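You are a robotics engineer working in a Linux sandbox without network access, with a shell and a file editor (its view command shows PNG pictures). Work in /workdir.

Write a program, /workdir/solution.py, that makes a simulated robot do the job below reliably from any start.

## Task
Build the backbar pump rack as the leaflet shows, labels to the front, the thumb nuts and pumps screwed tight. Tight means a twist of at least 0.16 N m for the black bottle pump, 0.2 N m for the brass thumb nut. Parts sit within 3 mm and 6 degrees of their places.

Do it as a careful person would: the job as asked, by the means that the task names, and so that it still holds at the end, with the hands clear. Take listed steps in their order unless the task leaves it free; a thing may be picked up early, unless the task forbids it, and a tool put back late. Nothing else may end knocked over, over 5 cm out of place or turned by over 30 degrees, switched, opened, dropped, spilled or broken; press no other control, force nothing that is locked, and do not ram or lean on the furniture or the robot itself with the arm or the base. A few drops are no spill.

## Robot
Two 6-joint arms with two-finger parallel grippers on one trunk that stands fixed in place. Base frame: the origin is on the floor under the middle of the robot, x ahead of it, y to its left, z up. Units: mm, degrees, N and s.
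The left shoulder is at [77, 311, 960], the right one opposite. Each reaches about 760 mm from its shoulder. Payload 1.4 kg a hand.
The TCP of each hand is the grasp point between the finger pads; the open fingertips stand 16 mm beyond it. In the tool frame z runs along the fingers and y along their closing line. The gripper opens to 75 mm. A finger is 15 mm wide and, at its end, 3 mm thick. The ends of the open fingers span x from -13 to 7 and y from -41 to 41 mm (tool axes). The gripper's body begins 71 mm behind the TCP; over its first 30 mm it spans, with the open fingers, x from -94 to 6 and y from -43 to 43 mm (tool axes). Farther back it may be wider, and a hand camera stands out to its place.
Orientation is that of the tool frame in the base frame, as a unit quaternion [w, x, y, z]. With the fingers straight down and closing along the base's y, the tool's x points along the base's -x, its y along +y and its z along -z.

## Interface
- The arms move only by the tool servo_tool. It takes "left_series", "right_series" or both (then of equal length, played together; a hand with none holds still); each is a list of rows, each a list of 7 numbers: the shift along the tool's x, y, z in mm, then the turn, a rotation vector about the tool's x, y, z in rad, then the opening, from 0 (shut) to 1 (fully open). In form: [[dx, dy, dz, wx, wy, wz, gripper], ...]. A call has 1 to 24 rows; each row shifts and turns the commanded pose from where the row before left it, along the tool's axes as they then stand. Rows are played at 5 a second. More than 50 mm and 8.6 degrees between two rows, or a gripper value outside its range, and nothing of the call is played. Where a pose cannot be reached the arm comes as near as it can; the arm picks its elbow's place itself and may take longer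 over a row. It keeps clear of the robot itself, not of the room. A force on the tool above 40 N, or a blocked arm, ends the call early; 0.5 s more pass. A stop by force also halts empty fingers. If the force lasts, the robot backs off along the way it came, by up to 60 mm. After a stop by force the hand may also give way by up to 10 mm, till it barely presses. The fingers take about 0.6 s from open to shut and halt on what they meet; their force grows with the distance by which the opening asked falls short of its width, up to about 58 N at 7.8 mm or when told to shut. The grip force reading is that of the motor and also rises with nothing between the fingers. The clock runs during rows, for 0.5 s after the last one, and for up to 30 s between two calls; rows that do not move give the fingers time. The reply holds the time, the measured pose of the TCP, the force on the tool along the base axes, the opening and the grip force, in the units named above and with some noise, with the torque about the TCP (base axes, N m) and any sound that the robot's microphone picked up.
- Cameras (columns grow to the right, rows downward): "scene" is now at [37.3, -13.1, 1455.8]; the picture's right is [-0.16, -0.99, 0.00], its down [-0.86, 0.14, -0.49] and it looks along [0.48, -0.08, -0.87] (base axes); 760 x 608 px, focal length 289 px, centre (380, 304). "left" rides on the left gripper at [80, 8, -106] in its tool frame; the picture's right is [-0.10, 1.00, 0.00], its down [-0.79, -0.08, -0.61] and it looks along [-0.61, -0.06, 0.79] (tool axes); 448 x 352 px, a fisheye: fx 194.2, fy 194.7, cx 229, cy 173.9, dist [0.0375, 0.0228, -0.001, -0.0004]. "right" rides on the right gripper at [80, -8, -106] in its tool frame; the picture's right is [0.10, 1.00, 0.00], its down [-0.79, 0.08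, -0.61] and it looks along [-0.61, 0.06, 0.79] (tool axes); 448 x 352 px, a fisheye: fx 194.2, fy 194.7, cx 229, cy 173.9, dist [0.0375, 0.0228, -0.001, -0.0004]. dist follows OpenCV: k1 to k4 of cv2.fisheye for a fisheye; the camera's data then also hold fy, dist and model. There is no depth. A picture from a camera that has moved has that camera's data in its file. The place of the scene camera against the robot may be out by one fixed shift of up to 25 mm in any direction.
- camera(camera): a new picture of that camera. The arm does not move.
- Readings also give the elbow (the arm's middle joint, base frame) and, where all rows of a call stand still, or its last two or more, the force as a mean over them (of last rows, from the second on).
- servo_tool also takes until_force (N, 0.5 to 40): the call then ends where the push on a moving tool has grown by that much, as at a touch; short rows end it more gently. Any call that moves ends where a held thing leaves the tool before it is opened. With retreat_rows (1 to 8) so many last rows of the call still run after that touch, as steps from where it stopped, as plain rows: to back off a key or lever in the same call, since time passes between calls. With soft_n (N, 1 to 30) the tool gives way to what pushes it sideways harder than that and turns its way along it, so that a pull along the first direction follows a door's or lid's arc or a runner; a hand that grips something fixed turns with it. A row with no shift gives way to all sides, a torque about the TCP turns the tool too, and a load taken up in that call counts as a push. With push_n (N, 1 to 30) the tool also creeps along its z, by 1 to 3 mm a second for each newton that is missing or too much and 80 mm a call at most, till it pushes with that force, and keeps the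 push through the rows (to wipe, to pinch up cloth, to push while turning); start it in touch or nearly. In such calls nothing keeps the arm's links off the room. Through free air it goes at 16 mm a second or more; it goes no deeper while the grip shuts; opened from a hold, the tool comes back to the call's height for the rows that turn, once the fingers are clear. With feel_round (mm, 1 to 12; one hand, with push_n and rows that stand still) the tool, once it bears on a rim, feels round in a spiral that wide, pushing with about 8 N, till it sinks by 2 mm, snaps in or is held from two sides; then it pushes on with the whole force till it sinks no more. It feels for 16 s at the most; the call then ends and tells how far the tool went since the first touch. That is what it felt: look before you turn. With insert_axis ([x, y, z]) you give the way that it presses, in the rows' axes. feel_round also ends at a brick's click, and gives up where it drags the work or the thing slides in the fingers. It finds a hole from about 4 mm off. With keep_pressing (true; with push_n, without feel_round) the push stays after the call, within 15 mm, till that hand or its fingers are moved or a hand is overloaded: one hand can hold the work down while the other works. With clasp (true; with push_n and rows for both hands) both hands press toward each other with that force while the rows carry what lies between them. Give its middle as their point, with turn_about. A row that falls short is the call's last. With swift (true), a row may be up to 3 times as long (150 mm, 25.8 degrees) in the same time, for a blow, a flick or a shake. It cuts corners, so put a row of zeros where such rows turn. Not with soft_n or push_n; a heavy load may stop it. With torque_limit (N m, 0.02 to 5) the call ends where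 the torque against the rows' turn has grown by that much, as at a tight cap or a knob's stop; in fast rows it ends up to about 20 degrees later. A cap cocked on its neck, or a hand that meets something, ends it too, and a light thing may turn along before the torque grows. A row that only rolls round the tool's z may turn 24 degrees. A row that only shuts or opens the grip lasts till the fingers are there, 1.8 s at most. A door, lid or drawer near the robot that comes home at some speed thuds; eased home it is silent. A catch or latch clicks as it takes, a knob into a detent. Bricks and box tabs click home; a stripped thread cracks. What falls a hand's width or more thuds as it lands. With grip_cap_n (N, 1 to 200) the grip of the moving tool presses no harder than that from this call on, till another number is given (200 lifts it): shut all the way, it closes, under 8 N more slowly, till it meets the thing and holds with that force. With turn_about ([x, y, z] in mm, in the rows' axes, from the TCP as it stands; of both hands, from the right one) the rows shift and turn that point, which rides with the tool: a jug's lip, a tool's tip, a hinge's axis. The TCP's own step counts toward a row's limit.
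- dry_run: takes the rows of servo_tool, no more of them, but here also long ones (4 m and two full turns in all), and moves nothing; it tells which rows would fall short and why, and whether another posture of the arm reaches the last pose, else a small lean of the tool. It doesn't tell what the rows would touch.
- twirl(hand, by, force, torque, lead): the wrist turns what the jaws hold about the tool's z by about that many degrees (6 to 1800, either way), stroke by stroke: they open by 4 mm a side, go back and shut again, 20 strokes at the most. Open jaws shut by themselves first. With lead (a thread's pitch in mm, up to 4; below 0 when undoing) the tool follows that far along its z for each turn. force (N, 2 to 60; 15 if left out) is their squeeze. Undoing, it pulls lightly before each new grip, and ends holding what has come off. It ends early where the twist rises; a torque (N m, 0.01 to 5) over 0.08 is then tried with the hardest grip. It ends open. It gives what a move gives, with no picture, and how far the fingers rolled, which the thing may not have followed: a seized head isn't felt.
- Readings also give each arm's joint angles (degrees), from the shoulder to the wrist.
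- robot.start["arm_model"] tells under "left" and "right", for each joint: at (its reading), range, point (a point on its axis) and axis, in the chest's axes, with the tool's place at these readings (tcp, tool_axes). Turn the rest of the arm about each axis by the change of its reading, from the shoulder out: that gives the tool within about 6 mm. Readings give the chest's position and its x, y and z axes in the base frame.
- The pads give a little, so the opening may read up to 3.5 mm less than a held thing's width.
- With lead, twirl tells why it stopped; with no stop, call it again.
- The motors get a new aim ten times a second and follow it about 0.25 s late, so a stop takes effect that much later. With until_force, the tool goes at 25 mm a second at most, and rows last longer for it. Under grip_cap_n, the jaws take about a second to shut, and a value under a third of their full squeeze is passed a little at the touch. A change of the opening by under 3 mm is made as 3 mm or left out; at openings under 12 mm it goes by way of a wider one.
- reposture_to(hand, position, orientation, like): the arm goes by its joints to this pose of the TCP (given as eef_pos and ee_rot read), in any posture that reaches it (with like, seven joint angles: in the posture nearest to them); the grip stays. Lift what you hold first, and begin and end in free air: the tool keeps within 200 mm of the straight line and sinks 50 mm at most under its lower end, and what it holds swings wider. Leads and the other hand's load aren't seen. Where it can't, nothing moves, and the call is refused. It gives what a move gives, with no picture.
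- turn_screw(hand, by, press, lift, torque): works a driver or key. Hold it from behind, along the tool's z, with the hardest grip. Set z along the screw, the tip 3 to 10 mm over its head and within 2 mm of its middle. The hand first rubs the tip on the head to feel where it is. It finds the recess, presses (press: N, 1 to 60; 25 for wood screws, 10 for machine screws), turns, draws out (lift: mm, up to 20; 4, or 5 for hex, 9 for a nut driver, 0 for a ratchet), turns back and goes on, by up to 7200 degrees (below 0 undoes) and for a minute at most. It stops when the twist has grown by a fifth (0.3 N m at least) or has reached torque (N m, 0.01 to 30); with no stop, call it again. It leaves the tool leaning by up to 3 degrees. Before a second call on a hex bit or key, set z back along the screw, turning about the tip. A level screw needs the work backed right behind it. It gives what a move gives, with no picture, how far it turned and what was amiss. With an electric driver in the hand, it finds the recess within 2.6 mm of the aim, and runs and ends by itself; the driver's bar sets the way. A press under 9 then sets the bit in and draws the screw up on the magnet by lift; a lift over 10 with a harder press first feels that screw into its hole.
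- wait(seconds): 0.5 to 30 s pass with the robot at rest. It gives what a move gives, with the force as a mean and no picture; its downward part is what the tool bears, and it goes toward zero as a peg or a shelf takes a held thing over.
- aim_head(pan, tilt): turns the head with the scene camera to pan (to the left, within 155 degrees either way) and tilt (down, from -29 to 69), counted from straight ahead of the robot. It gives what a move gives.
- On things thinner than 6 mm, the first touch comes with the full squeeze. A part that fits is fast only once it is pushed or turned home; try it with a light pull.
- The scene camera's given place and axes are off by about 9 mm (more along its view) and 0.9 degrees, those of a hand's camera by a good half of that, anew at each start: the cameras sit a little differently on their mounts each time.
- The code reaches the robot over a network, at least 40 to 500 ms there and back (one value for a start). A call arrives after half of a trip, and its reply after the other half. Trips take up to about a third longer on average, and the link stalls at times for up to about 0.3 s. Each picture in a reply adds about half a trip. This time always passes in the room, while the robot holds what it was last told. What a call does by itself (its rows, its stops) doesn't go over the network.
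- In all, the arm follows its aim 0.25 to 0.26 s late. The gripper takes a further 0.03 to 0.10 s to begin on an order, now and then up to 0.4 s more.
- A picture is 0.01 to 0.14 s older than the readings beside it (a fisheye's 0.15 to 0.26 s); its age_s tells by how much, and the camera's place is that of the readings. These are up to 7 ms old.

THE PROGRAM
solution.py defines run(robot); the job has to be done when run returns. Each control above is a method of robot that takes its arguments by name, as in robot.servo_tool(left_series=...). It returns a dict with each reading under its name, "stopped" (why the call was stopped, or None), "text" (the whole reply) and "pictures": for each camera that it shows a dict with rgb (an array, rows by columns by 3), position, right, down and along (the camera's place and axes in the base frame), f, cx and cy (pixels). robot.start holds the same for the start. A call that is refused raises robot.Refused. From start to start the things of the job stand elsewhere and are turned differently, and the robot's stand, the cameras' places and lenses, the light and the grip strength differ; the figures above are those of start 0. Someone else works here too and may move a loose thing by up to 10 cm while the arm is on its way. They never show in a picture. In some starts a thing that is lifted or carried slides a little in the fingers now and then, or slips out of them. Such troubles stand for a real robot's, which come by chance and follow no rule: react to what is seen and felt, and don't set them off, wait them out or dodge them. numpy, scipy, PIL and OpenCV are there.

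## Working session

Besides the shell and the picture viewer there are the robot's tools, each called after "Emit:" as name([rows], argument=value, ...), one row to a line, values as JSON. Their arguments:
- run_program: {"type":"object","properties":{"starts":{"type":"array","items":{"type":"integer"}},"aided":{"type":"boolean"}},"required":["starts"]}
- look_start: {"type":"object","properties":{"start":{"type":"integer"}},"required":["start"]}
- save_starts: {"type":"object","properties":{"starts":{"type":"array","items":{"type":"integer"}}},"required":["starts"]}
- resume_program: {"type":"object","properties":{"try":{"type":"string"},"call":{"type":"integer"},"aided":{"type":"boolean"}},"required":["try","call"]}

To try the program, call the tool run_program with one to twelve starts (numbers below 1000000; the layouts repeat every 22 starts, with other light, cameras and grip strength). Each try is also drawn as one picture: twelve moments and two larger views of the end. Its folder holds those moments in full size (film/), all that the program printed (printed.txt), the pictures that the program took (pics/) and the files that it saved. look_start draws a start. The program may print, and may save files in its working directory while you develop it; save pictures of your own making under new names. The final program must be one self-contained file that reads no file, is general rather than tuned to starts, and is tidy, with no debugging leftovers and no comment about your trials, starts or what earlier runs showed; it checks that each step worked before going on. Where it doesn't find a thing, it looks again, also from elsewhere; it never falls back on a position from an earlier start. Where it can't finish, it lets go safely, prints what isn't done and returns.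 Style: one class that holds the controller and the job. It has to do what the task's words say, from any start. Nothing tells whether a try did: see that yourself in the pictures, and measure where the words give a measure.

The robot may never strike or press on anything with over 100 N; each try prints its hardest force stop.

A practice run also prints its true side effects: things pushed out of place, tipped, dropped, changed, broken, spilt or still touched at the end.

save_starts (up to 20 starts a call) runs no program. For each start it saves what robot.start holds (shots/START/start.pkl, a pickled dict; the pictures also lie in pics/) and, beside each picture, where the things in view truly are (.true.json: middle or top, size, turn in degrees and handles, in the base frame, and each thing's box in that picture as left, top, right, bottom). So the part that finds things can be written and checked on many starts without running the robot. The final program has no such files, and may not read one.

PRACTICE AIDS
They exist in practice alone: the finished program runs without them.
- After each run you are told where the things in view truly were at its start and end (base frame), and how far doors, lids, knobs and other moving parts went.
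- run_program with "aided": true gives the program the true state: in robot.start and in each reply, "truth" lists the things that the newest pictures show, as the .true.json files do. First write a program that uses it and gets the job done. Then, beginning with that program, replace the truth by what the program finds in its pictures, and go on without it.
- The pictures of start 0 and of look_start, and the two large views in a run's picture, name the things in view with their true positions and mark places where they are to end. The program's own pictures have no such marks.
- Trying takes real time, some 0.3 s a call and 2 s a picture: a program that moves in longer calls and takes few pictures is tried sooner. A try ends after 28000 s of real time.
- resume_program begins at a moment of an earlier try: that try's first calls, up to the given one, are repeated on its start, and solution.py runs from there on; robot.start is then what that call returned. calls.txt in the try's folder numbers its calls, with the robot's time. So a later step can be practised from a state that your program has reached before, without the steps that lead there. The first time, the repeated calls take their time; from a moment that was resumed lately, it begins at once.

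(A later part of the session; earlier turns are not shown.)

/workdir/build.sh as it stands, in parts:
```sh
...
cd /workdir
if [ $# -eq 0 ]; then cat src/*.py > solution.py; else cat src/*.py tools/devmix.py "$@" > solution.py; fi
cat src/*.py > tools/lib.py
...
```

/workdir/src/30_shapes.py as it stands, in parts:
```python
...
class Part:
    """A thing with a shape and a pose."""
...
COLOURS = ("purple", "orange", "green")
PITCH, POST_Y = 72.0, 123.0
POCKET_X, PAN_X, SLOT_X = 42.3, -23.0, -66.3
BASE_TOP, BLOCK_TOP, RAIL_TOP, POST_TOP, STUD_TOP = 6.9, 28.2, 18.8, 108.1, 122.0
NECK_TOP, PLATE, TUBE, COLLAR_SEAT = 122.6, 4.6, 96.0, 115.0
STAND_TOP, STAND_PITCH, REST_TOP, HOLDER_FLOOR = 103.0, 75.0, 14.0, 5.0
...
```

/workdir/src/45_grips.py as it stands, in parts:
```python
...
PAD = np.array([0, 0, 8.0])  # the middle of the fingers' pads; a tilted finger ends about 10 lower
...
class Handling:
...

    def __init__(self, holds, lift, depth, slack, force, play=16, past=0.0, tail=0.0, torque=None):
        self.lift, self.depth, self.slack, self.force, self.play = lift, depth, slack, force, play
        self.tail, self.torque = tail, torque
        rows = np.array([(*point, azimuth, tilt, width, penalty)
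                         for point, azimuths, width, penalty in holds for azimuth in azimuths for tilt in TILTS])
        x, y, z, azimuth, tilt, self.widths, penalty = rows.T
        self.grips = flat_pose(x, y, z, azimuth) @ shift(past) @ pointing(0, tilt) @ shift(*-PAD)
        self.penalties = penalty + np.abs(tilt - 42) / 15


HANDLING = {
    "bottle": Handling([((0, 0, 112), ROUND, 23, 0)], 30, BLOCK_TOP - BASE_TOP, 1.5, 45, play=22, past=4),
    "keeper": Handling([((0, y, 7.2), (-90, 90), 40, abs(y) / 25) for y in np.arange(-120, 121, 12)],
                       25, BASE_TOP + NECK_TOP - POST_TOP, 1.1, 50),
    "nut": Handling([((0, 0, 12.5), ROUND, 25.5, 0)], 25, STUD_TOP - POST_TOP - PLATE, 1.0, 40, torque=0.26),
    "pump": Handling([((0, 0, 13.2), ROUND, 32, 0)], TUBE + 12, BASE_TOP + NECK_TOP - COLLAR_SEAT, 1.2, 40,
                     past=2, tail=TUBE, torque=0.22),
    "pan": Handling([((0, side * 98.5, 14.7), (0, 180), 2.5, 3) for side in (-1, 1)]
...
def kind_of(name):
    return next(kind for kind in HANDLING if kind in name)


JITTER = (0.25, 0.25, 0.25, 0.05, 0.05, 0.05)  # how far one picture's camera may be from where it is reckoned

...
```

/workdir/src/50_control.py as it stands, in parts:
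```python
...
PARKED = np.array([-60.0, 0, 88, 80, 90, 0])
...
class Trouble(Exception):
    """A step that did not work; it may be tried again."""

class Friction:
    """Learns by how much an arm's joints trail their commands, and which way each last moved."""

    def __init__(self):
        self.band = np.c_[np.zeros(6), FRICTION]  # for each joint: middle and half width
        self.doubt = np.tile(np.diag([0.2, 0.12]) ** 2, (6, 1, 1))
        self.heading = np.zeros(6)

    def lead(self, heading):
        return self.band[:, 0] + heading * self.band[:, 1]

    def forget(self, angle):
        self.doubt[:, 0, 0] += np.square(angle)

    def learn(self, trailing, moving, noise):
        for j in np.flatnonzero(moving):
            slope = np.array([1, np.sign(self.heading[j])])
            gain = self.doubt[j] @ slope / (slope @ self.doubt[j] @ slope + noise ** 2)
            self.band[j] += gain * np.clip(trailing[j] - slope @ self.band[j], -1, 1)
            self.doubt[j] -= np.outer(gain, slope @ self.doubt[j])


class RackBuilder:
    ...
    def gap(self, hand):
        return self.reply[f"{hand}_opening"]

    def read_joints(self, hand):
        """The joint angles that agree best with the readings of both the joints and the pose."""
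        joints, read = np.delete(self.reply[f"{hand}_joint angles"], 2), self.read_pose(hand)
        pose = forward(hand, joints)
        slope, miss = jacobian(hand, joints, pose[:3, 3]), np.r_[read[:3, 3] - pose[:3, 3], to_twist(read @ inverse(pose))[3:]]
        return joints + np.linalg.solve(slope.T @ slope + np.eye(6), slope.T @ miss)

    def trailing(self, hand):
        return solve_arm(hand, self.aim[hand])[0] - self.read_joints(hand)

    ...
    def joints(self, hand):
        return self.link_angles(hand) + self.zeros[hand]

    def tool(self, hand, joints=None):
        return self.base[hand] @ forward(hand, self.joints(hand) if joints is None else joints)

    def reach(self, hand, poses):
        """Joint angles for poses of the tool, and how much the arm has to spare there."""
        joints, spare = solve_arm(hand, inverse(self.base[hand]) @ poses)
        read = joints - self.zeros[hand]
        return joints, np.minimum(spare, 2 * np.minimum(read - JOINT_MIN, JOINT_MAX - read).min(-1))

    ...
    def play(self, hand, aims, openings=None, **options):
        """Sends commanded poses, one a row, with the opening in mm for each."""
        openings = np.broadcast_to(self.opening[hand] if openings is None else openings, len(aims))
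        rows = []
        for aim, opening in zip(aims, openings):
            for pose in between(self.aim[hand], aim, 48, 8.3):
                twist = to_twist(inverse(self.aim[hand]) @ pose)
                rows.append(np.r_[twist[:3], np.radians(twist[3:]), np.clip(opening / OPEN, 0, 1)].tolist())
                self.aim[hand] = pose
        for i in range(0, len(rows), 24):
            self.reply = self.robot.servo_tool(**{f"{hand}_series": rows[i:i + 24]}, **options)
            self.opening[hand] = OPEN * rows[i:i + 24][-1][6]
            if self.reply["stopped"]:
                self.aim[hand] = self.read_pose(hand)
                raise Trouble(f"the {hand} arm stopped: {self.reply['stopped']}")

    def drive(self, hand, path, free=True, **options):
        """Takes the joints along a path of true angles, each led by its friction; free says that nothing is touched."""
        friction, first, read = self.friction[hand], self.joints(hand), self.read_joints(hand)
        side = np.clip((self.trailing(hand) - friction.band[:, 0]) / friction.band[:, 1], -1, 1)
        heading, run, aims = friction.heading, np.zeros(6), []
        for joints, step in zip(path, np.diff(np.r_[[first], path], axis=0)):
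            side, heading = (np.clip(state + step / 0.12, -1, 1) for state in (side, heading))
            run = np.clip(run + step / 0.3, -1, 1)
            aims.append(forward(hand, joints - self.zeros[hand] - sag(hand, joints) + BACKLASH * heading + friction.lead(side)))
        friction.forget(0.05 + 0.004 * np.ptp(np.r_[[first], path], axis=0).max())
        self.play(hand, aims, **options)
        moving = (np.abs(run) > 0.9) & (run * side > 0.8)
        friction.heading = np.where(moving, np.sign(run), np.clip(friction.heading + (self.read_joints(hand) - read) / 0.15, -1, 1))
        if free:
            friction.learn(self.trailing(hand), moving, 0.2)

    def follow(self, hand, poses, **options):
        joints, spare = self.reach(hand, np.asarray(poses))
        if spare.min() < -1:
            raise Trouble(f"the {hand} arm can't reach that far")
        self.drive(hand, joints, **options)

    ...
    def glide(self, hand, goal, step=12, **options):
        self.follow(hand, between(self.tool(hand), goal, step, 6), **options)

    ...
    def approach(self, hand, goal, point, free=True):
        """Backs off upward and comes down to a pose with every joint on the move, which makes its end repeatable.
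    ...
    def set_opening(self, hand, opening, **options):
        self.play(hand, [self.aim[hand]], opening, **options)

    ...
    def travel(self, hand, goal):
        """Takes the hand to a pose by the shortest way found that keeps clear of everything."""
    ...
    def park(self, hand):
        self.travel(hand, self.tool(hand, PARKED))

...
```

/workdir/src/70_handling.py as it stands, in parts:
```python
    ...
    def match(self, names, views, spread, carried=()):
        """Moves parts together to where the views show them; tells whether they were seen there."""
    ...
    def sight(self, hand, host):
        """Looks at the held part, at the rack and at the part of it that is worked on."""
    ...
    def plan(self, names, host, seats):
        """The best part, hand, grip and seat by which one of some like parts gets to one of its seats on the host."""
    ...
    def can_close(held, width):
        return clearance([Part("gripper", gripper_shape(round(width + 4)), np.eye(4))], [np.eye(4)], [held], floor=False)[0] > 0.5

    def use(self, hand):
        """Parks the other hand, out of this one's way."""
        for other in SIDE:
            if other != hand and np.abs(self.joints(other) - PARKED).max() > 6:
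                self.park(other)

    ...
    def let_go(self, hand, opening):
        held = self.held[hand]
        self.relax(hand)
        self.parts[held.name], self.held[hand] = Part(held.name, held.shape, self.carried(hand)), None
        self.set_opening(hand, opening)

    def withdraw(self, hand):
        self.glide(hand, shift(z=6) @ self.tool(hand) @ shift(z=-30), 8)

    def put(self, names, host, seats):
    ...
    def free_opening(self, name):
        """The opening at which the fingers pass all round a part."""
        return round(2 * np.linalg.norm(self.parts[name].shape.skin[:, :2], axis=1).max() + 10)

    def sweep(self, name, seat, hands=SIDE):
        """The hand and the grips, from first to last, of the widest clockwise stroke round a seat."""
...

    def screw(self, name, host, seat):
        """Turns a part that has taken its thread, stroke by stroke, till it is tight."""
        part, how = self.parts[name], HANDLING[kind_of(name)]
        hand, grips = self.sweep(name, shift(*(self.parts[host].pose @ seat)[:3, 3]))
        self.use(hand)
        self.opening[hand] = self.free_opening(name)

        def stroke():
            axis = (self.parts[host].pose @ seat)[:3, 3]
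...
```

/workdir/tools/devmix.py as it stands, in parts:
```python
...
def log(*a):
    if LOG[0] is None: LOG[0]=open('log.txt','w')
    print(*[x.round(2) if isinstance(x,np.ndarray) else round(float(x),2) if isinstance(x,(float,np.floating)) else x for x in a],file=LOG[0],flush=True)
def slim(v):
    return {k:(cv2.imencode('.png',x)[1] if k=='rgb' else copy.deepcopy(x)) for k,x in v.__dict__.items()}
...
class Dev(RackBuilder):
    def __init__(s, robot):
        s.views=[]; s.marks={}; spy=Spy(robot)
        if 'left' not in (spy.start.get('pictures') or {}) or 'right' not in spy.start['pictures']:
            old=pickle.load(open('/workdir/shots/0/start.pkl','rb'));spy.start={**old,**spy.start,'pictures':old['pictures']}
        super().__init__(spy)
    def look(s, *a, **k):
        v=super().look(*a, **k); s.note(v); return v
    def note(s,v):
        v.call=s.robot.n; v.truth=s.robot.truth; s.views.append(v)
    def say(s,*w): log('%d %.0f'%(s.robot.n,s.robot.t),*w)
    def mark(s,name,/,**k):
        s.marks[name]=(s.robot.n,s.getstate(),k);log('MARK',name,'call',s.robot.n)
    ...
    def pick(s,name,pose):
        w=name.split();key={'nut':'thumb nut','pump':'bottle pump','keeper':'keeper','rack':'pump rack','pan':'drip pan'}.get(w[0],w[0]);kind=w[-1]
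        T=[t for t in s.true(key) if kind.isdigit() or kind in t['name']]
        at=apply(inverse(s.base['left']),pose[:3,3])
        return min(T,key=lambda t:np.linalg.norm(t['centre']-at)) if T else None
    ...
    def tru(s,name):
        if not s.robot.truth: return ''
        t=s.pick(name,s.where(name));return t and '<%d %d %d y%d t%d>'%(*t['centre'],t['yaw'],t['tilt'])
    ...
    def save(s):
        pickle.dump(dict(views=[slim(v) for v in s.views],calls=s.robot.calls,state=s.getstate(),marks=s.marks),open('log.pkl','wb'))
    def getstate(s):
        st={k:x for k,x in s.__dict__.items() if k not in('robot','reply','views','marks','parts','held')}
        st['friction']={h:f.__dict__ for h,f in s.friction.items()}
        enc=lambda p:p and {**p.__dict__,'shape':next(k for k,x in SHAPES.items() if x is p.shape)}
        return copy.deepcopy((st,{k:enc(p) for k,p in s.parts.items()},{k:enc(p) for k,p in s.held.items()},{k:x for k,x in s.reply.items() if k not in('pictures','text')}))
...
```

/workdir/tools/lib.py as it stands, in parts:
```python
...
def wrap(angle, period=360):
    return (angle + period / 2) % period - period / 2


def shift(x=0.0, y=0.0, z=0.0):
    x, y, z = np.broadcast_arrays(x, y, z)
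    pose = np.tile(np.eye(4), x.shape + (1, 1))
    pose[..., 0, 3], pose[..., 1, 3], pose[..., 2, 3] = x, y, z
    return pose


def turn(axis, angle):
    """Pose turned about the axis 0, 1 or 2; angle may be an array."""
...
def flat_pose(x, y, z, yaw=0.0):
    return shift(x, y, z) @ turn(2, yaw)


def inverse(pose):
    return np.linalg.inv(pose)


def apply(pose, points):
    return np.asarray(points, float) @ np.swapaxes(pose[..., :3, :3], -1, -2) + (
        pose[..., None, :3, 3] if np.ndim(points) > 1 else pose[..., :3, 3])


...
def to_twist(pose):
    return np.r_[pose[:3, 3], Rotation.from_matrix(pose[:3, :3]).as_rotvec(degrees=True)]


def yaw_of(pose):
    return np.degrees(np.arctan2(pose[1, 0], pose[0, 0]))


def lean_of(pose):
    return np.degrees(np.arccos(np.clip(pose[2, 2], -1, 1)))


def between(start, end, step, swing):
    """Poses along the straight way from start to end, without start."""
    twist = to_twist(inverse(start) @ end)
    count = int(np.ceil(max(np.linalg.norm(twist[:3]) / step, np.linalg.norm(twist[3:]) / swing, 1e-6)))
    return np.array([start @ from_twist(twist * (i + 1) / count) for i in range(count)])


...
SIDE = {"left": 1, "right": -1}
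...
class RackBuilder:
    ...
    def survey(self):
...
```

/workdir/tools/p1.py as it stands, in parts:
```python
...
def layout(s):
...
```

```bash
cd /workdir
python3 - <<'E'
p='src/70_handling.py';s=open(p).read()
a=s.index('    def screw(');b=s.index('    def mark(')
s=s[:a]+'''    def twist(self, hand, path, width, how):
        """Grips and turns along a path; tells whether the twist has reached the part's torque."""
        path = self.reach(hand, path)[0]
        try:
            self.drive(hand, np.r_[[self.joints(hand)], path], free=False, openings=0, grip_cap_n=how.force, torque_limit=how.torque)
        except Stopped as stop:
            if "torque" in str(stop):
                return True
            if "left the tool" not in str(stop):
                raise
        self.say("turned", (self.tool(hand) - self.tool(hand, path[-1]))[:3, 3], self.trailing(hand), self.reply[f"{hand}_wrist_torque"], self.reply[f"{hand}_ft_force"], self.gap(hand))
        if not width - 4.5 < self.gap(hand) < width + 3:
            self.say("bad gap")
        return False

    def screw(self, name, host, seat):
        """Turns a part that has taken its thread, stroke by stroke, till it is tight."""
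        part, how = self.parts[name], HANDLING[kind_of(name)]
        hand, grips = self.sweep(name, shift(*(self.parts[host].pose @ seat)[:3, 3]))
        self.say("sweep", hand, len(grips), wrap(yaw_of(grips[0]) + 180), 180 - lean_of(grips[0]))
        self.use(hand)
        opening = self.opening[hand] = self.free_opening(name)

        def stroke():
            axis = (self.parts[host].pose @ seat)[:3, 3]
            poses = shift(*axis[:2], max(axis[2], part.pose[2, 3] - 0.5)) @ grips
            first = next(i for i, pose in enumerate(poses)
                         if i == len(poses) - 3 or self.can_close(Part(name, part.shape, inverse(pose) @ part.pose), how.widths[0]))
            return poses[first:]

        self.travel(hand, stroke()[0] @ shift(z=-32))
        self.glide(hand, stroke()[0], 5)
        stops = 0
        for count in range(int(1.5 * how.depth / how.pitch * 48 / (len(grips) - 2)) + 6):
            if how.tail or count % 3 == 0:
                view = self.sight(hand, host)
                part.pose = flat_pose(*(self.parts[host].pose @ seat)[:2, 3], part.pose[2, 3], yaw_of(part.pose))
                self.match([name], [view], (0.3, 0.3, 1, 0, 0, 6))
            poses = stroke()
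            self.say("stroke", count, len(poses), (self.tool(hand) - poses[0])[:3, 3], (part.pose - self.parts[host].pose @ seat)[2, 3], yaw_of(part.pose), self.tru(name), self.tru("rack"))
            for _ in range(3):
                if np.linalg.norm(apply(self.tool(hand), PAD) - apply(poses[0], PAD)) > 3:
                    self.say("neared", self.approach(hand, poses[0], PAD))
            self.mark(f"{name} stroke {count}", hand=hand, grips=grips, seat=seat, host=host)
            before = self.tool(hand)
            start = before @ shift(y=apply(inverse(before) @ poses[0], PAD)[1])
            if stops:
                poses = poses[0] @ inverse(grips[0]) @ turn(2, -3.0 * np.arange(min(20, 2.5 * len(poses) - 2))) @ grips[0]
                poses = shift(*stroke()[0][:3, 3] - poses[0, :3, 3]) @ poses
            sink = np.linspace(0, -how.pitch * len(poses) / 48, len(poses))
            stops = stops + 1 if self.twist(hand, shift(z=sink) @ poses @ inverse(poses[0]) @ start, how.widths[0], how) else 0
            turned = wrap(yaw_of(self.tool(hand) @ inverse(before)))
            self.say("stroke turned", turned, stops)
            if not stops:
                part.pose = part.pose @ flat_pose(0, 0, turned / 360 * how.pitch, turned)
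            back = stroke()[::-1]
            back = back[np.argmin(np.abs(wrap(np.array([yaw_of(p) for p in back]) - yaw_of(self.tool(hand))))):]
            back = self.reach(hand, back[np.unique(np.r_[np.arange(len(back) - 2, 0, -2), len(back) - 1])])[0]
            path = np.r_[[self.joints(hand)] * 2, back[:0 if stops == 2 else None]]
            self.drive(hand, path, free=stops < 2, openings=np.r_[self.opening[hand], np.full(len(path) - 1, opening)], swift=True)
            if stops == 2:
                return hand
        raise Trouble(f"the {name} doesn't get tight")

'''+s[b:]
s=s.replace('''                poses = poses[0] @ inverse(grips[0]) @ turn(2, -3.0 * np.arange(min(20, 2.5 * len(poses) - 2))) @ grips[0]
                poses = shift(*stroke()[0][:3, 3] - poses[0, :3, 3]) @ poses
''','''                poses = np.r_[poses[:1], *(between(a, b, 9, 4) for a, b in zip(poses, poses[1:]))][:18]
''')
open(p,'w').write(s)

p='src/50_control.py';s=open(p).read()
s=s.replace('''class Friction:''','''class Stopped(Trouble):
    """A move that the robot has ended early."""


class Friction:''')
s=s.replace('raise Trouble(f"the {hand} arm stopped','raise Stopped(f"the {hand} arm stopped')
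s=s.replace('''        rows = []
        for aim, opening in zip(aims, openings):
            for pose in between(self.aim[hand], aim, 48, 8.3):''','''        rows, stretch = [], 3 if options.get("swift") else 1
        for aim, opening in zip(aims, openings):
            for pose in between(self.aim[hand], aim, 48 * stretch, 8.3 * stretch):''')
s=s.replace('''        if free:
            friction.learn(''','''        self.note_drive(hand, path, run, side, free)
        if free:
            friction.learn(''')
s=s.replace('''    def follow(self''','''    def note_drive(self, *a):
        pass

    def follow(self''')
open(p,'w').write(s)

p='src/45_grips.py';s=open(p).read()
s=s.replace("tail=0.0, torque=None):","tail=0.0, torque=None, pitch=None):").replace("self.tail, self.torque = tail, torque","self.tail, self.torque, self.pitch = tail, torque, pitch")
s=s.replace("1.0, 40, torque=0.26)","1.0, 50, torque=0.38, pitch=1)").replace("1.2, 40,","1.2, 45,").replace("torque=0.22)","torque=0.3, pitch=3)")
s=s.replace("BASE_TOP + NECK_TOP - COLLAR_SEAT,","BASE_TOP + NECK_TOP - COLLAR_SEAT,")
s=s.replace('''JITTER =''','''JITTER =''')
s+='''def assembly_steps():
    """For each step of the leaflet: the like parts that will do, the part that takes one, and its seats on that."""
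    either_way, any_way = turn(2, np.array([0, 180])), turn(2, np.arange(0, 360, 30))
    row = list(zip(COLOURS, (PITCH, 0, -PITCH)))
    rolled = np.concatenate([shift(POCKET_X, 0, POST_TOP + roll / 4) @ turn(1, -roll) @ either_way for roll in (0, 6, 12)])
    return [*(([f"{colour} bottle"], "rack", shift(POCKET_X, y, BASE_TOP) @ either_way) for colour, y in row),
            (["keeper"], "rack", rolled),
            *((["nut 1", "nut 2"], "rack", shift(POCKET_X, y, POST_TOP + PLATE) @ any_way) for y in (POST_Y, -POST_Y)),
            *((["pump 1", "pump 2", "pump 3"], f"{COLOURS[i]} bottle", shift(z=COLLAR_SEAT - BASE_TOP) @ any_way) for i in (1, 2, 0)),
            (["pan"], "rack", shift(PAN_X, 0, BASE_TOP) @ either_way),
            (["grate"], "pan", shift(z=2) @ either_way),
            *(([f"{colour} tag"], "rack", shift(SLOT_X, y, BASE_TOP)[None]) for colour, y in row)]


'''
open(p,'w').write(s)
p='src/30_shapes.py';s=open(p).read()
s=s.replace("122.6, 4.6, 96.0, 115.0","122.6, 4.6, 96.0, 117.5")
open(p,'w').write(s)

p='tools/devmix.py';s=open(p).read()
s=s.replace("v.call=s.robot.n; v.truth=s.robot.truth; s.views.append(v)","v.call=s.robot.n; v.truth=s.robot.truth; s.views.append(slim(v)); s.live.append(v) if not s.parts else None\n    def note_drive(s,hand,path,run,side,free):\n        s.drives.append((s.robot.n,hand,s.read_joints(hand),s.trailing(hand),run,side,free,s.friction[hand].band.copy(),np.array(path),s.joints(hand),s.held[hand] and s.held[hand].name))")
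s=s.replace("s.views=[]; s.marks={};","s.views=[]; s.marks={}; s.drives=[]; s.live=[];")
s=s.replace("views=[slim(v) for v in s.views],","views=[slim(v) for v in s.live]+s.views[len(s.live):],drives=s.drives,")
s=s.replace("'views','marks','parts'","'views','live','drives','marks','parts'")
open(p,'w').write(s)
E
cat > tools/full1.py <<'E'
def cheat(d,name):
    """dev: re-find by truth"""
    T=d.pick(name,d.parts[name].pose);r=d.pick('rack',d.parts['rack'].pose);log('CHEAT',name,T,to_twist(d.parts[name].pose))
    if not T: return
    F=d.parts['rack'].pose@inverse(flat_pose(*(r['centre']-61*Z),r['yaw']+90)) if r else d.base['left']
    d.parts[name].pose=F@flat_pose(*T['centre'],T['yaw']+90)@shift(*-np.array(d.MID[kind_of(name)]))
def job(d):
    d.survey();d.mark('surveyed');log('truth',[(t['name'][-14:],t['centre']) for t in d.robot.truth])
    for k,(names,host,seats) in enumerate(assembly_steps()):
        names=[n for n in names if n not in d.built and n in d.parts]
        if not names or host not in d.built: continue
        log('=== STEP',k,names);d.mark(f'step {k}')
        for attempt in range(2):
            try:
                name=d.put(names,host,seats)
                if HANDLING[kind_of(name)].torque:
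                    hand=d.screw(name,host,seats[0]);d.withdraw(hand);d.look(hand)
                d.built.append(name);log('DONE',name,to_twist(inverse(d.parts[host].pose@seats[0])@d.parts[name].pose),d.tru(name),d.tru(host));break
            except Trouble as t:
                hand=max(SIDE,key=lambda h:np.abs(d.joints(h)-PARKED).max());d.look(hand)
                log('TROUBLE',t,[d.tru(n) for n in names if n in d.parts or d.held[hand] and d.held[hand].name==n]);d.mark(f'trouble {k}')
                if 'not where' in str(t):
                    n=str(t)[4:str(t).index(' is not')];cheat(d,n);continue
                if 'no grip' in str(t): break
                if d.held[hand]:
                    n=d.held[hand].name
                    if d.gap(hand)>2 : d.let_go(hand,75)
                    d.held[hand]=None;d.parts.pop(n,None)
                try: d.set_opening(hand,60);d.glide(hand,shift(z=40)@d.tool(hand)@shift(z=-30))
                except Trouble: pass
                break
    for h in SIDE: d.park(h)
E
./build.sh tools/full1.py; cd tools; cat > t4.py <<'E'
from p1 import *
for s in map(int,sys.argv[1:]):
    d,F=layout(s);out=[];t=time.time();d.mount={h:shift(80,0,-106) for h in SIDE};d.built=['rack']
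    for names,host,seats in assembly_steps():
        names=[n for n in names if n not in d.built and n in d.parts]
        if not names or host not in d.built: out.append('?');continue
        try:
            name,h,g,w,seat=d.plan(names,host,seats);P=d.parts[host].pose@seat@g
            out.append('%s%d/%d(%d,%d)'%(h[0],round(np.degrees(np.arctan2(P[1,2],P[0,2]))),round(180-lean_of(P)),d.report[1],d.report[2])+('y%d r%d'%(P[1,3],lean_of(seat)) if name in('keeper','pan') else '')+('w%d'%w if name in ('pan','green tag') else '')+('n%d'%yaw_of(seat) if 'pump' in name else ''))
        except Trouble: name=names[0];out.append('--'+name)
        d.parts[name].pose=d.parts[host].pose@seats[0];d.built.append(name)
    print(s,int(F[0,3]),' '.join(out),round(time.time()-t),flush=True)
E
python3 t4.py 0 1 2 3 5 18
```

```text
0 575 l-38/45(10,34) l-15/55(10,38) l15/85(10,7) r80/51(5,9)y-78 r11 l0/40(8,32) r37/40(8,50) l-7/70(9,41)n0 r30/85(10,21)n0 l0/70(9,82)n29 r90/40(3,49)y-5 r0w2 r30/45(9,42) l0/45(9,100) l0/40(10,70) l0/45(9,31)w50 2
1 475 l-68/40(10,72) l-15/40(10,44) l-60/45(9,34) r90/40(6,34)y-5 r0 r60/40(8,30) r22/35(8,30) l-7/50(8,40)n0 l-23/55(8,37)n-30 l-7/40(8,45)n0 r90/40(3,104)y-5 r0w2 r23/45(10,91) l0/45(9,86) l0/40(10,113) l0/30(9,46)w50 4
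2 525 l45/65(10,27) l-45/40(10,44) l-8/50(10,35) r85/50(8,34)y-126 r6 l8/40(8,40) r45/40(8,34) l-7/50(8,41)n0 l-23/55(8,36)n-30 l-7/40(8,31)n0 r90/40(3,79)y-5 r0w2 r22/45(10,75) l0/45(9,84) r0/40(10,119) l0/45(9,56)w50 3
3 525 l-52/60(10,32) l-60/40(10,31) l-68/45(9,9) r85/50(8,34)y-126 r6 l7/40(8,38) r45/40(8,41) l-7/50(8,41)n0 l-23/55(8,36)n-30 l-7/40(8,31)n0 r90/40(3,79)y-5 r0w2 r23/45(10,79) r0/45(9,77) r0/40(10,94) r0/45(9,111)w50 3
5 575 l-8/45(10,30) l-15/70(10,31) r15/50(10,34) r80/51(5,9)y-78 r11 --nut 1 r37/40(8,50) l-7/70(9,41)n0 r30/85(10,21)n0 l0/70(9,82)n29 r90/40(3,49)y-5 r0w2 r38/50(9,51) l0/45(9,114) l0/40(10,70) l0/45(9,31)w50 3
18 487 r30/75(10,35) r30/40(10,33) r-23/40(10,112) r90/40(6,54)y-5 r0 r52/35(8,30) r37/15(9,35) r60/75(10,59)n-30 r60/55(8,30)n29 r60/65(5,31)n29 r90/40(3,70)y-5 r0w2 r-7/45(10,81) r0/30(9,98) r0/30(10,68) r0/30(9,78)w50 4
```

```bash
cd /workdir && wc -l src/*.py tools/*.py && cat build.sh
```

```text
   167 src/10_geometry.py
   157 src/20_camera.py
   240 src/30_shapes.py
   221 src/40_fitting.py
    74 src/45_grips.py
   308 src/50_control.py
   109 src/60_survey.py
   328 src/70_handling.py
    87 tools/ba.py
    19 tools/c1.py
    14 tools/c2.py
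    29 tools/c3.py
    17 tools/c4.py
    14 tools/c5.py
    26 tools/cam.py
     6 tools/crop.py
    34 tools/dev.py
    85 tools/devmix.py
    67 tools/dims.py
    39 tools/ex1.py
    23 tools/ex10.py
    26 tools/ex11.py
    13 tools/ex12.py
     9 tools/ex13.py
    20 tools/ex14.py
    20 tools/ex15.py
    12 tools/ex16.py
    23 tools/ex2.py
    23 tools/ex3.py
    31 tools/ex4.py
    20 tools/ex5.py
    13 tools/ex6.py
    13 tools/ex7.py
    12 tools/ex8.py
    16 tools/ex9.py
    12 tools/exc.py
    46 tools/f_all.py
    27 tools/f_dims.py
    46 tools/f_fing.py
    96 tools/f_parts.py
    10 tools/fr1.py
    11 tools/fr2.py
    32 tools/full1.py
    24 tools/k2.py
    42 tools/kfit.py
    50 tools/kin.py
    19 tools/kin0.py
    15 tools/lay.py
  1604 tools/lib.py
     9 tools/load.py
    10 tools/o1.py
    11 tools/o2.py
    11 tools/o3.py
    93 tools/old_shapes.py
    39 tools/p1.py
    16 tools/p2.py
     8 tools/p3.py
    19 tools/plot.py
     8 tools/recal.py
     4 tools/s1.py
    24 tools/s2.py
    43 tools/s3.py
    29 tools/s4.py
    16 tools/s5.py
    19 tools/s6.py
    22 tools/s7.py
    15 tools/sheet.py
    44 tools/show.py
     9 tools/t.py
     9 tools/t2.py
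    10 tools/t3.py
    12 tools/t4.py
  4829 total
#!/bin/bash
# build.sh            -> final solution.py ;  build.sh exp.py -> dev version with job(d)
cd /workdir
if [ $# -eq 0 ]; then cat src/*.py > solution.py; else cat src/*.py tools/devmix.py "$@" > solution.py; fi
cat src/*.py > tools/lib.py
python3 -m py_compile solution.py
```

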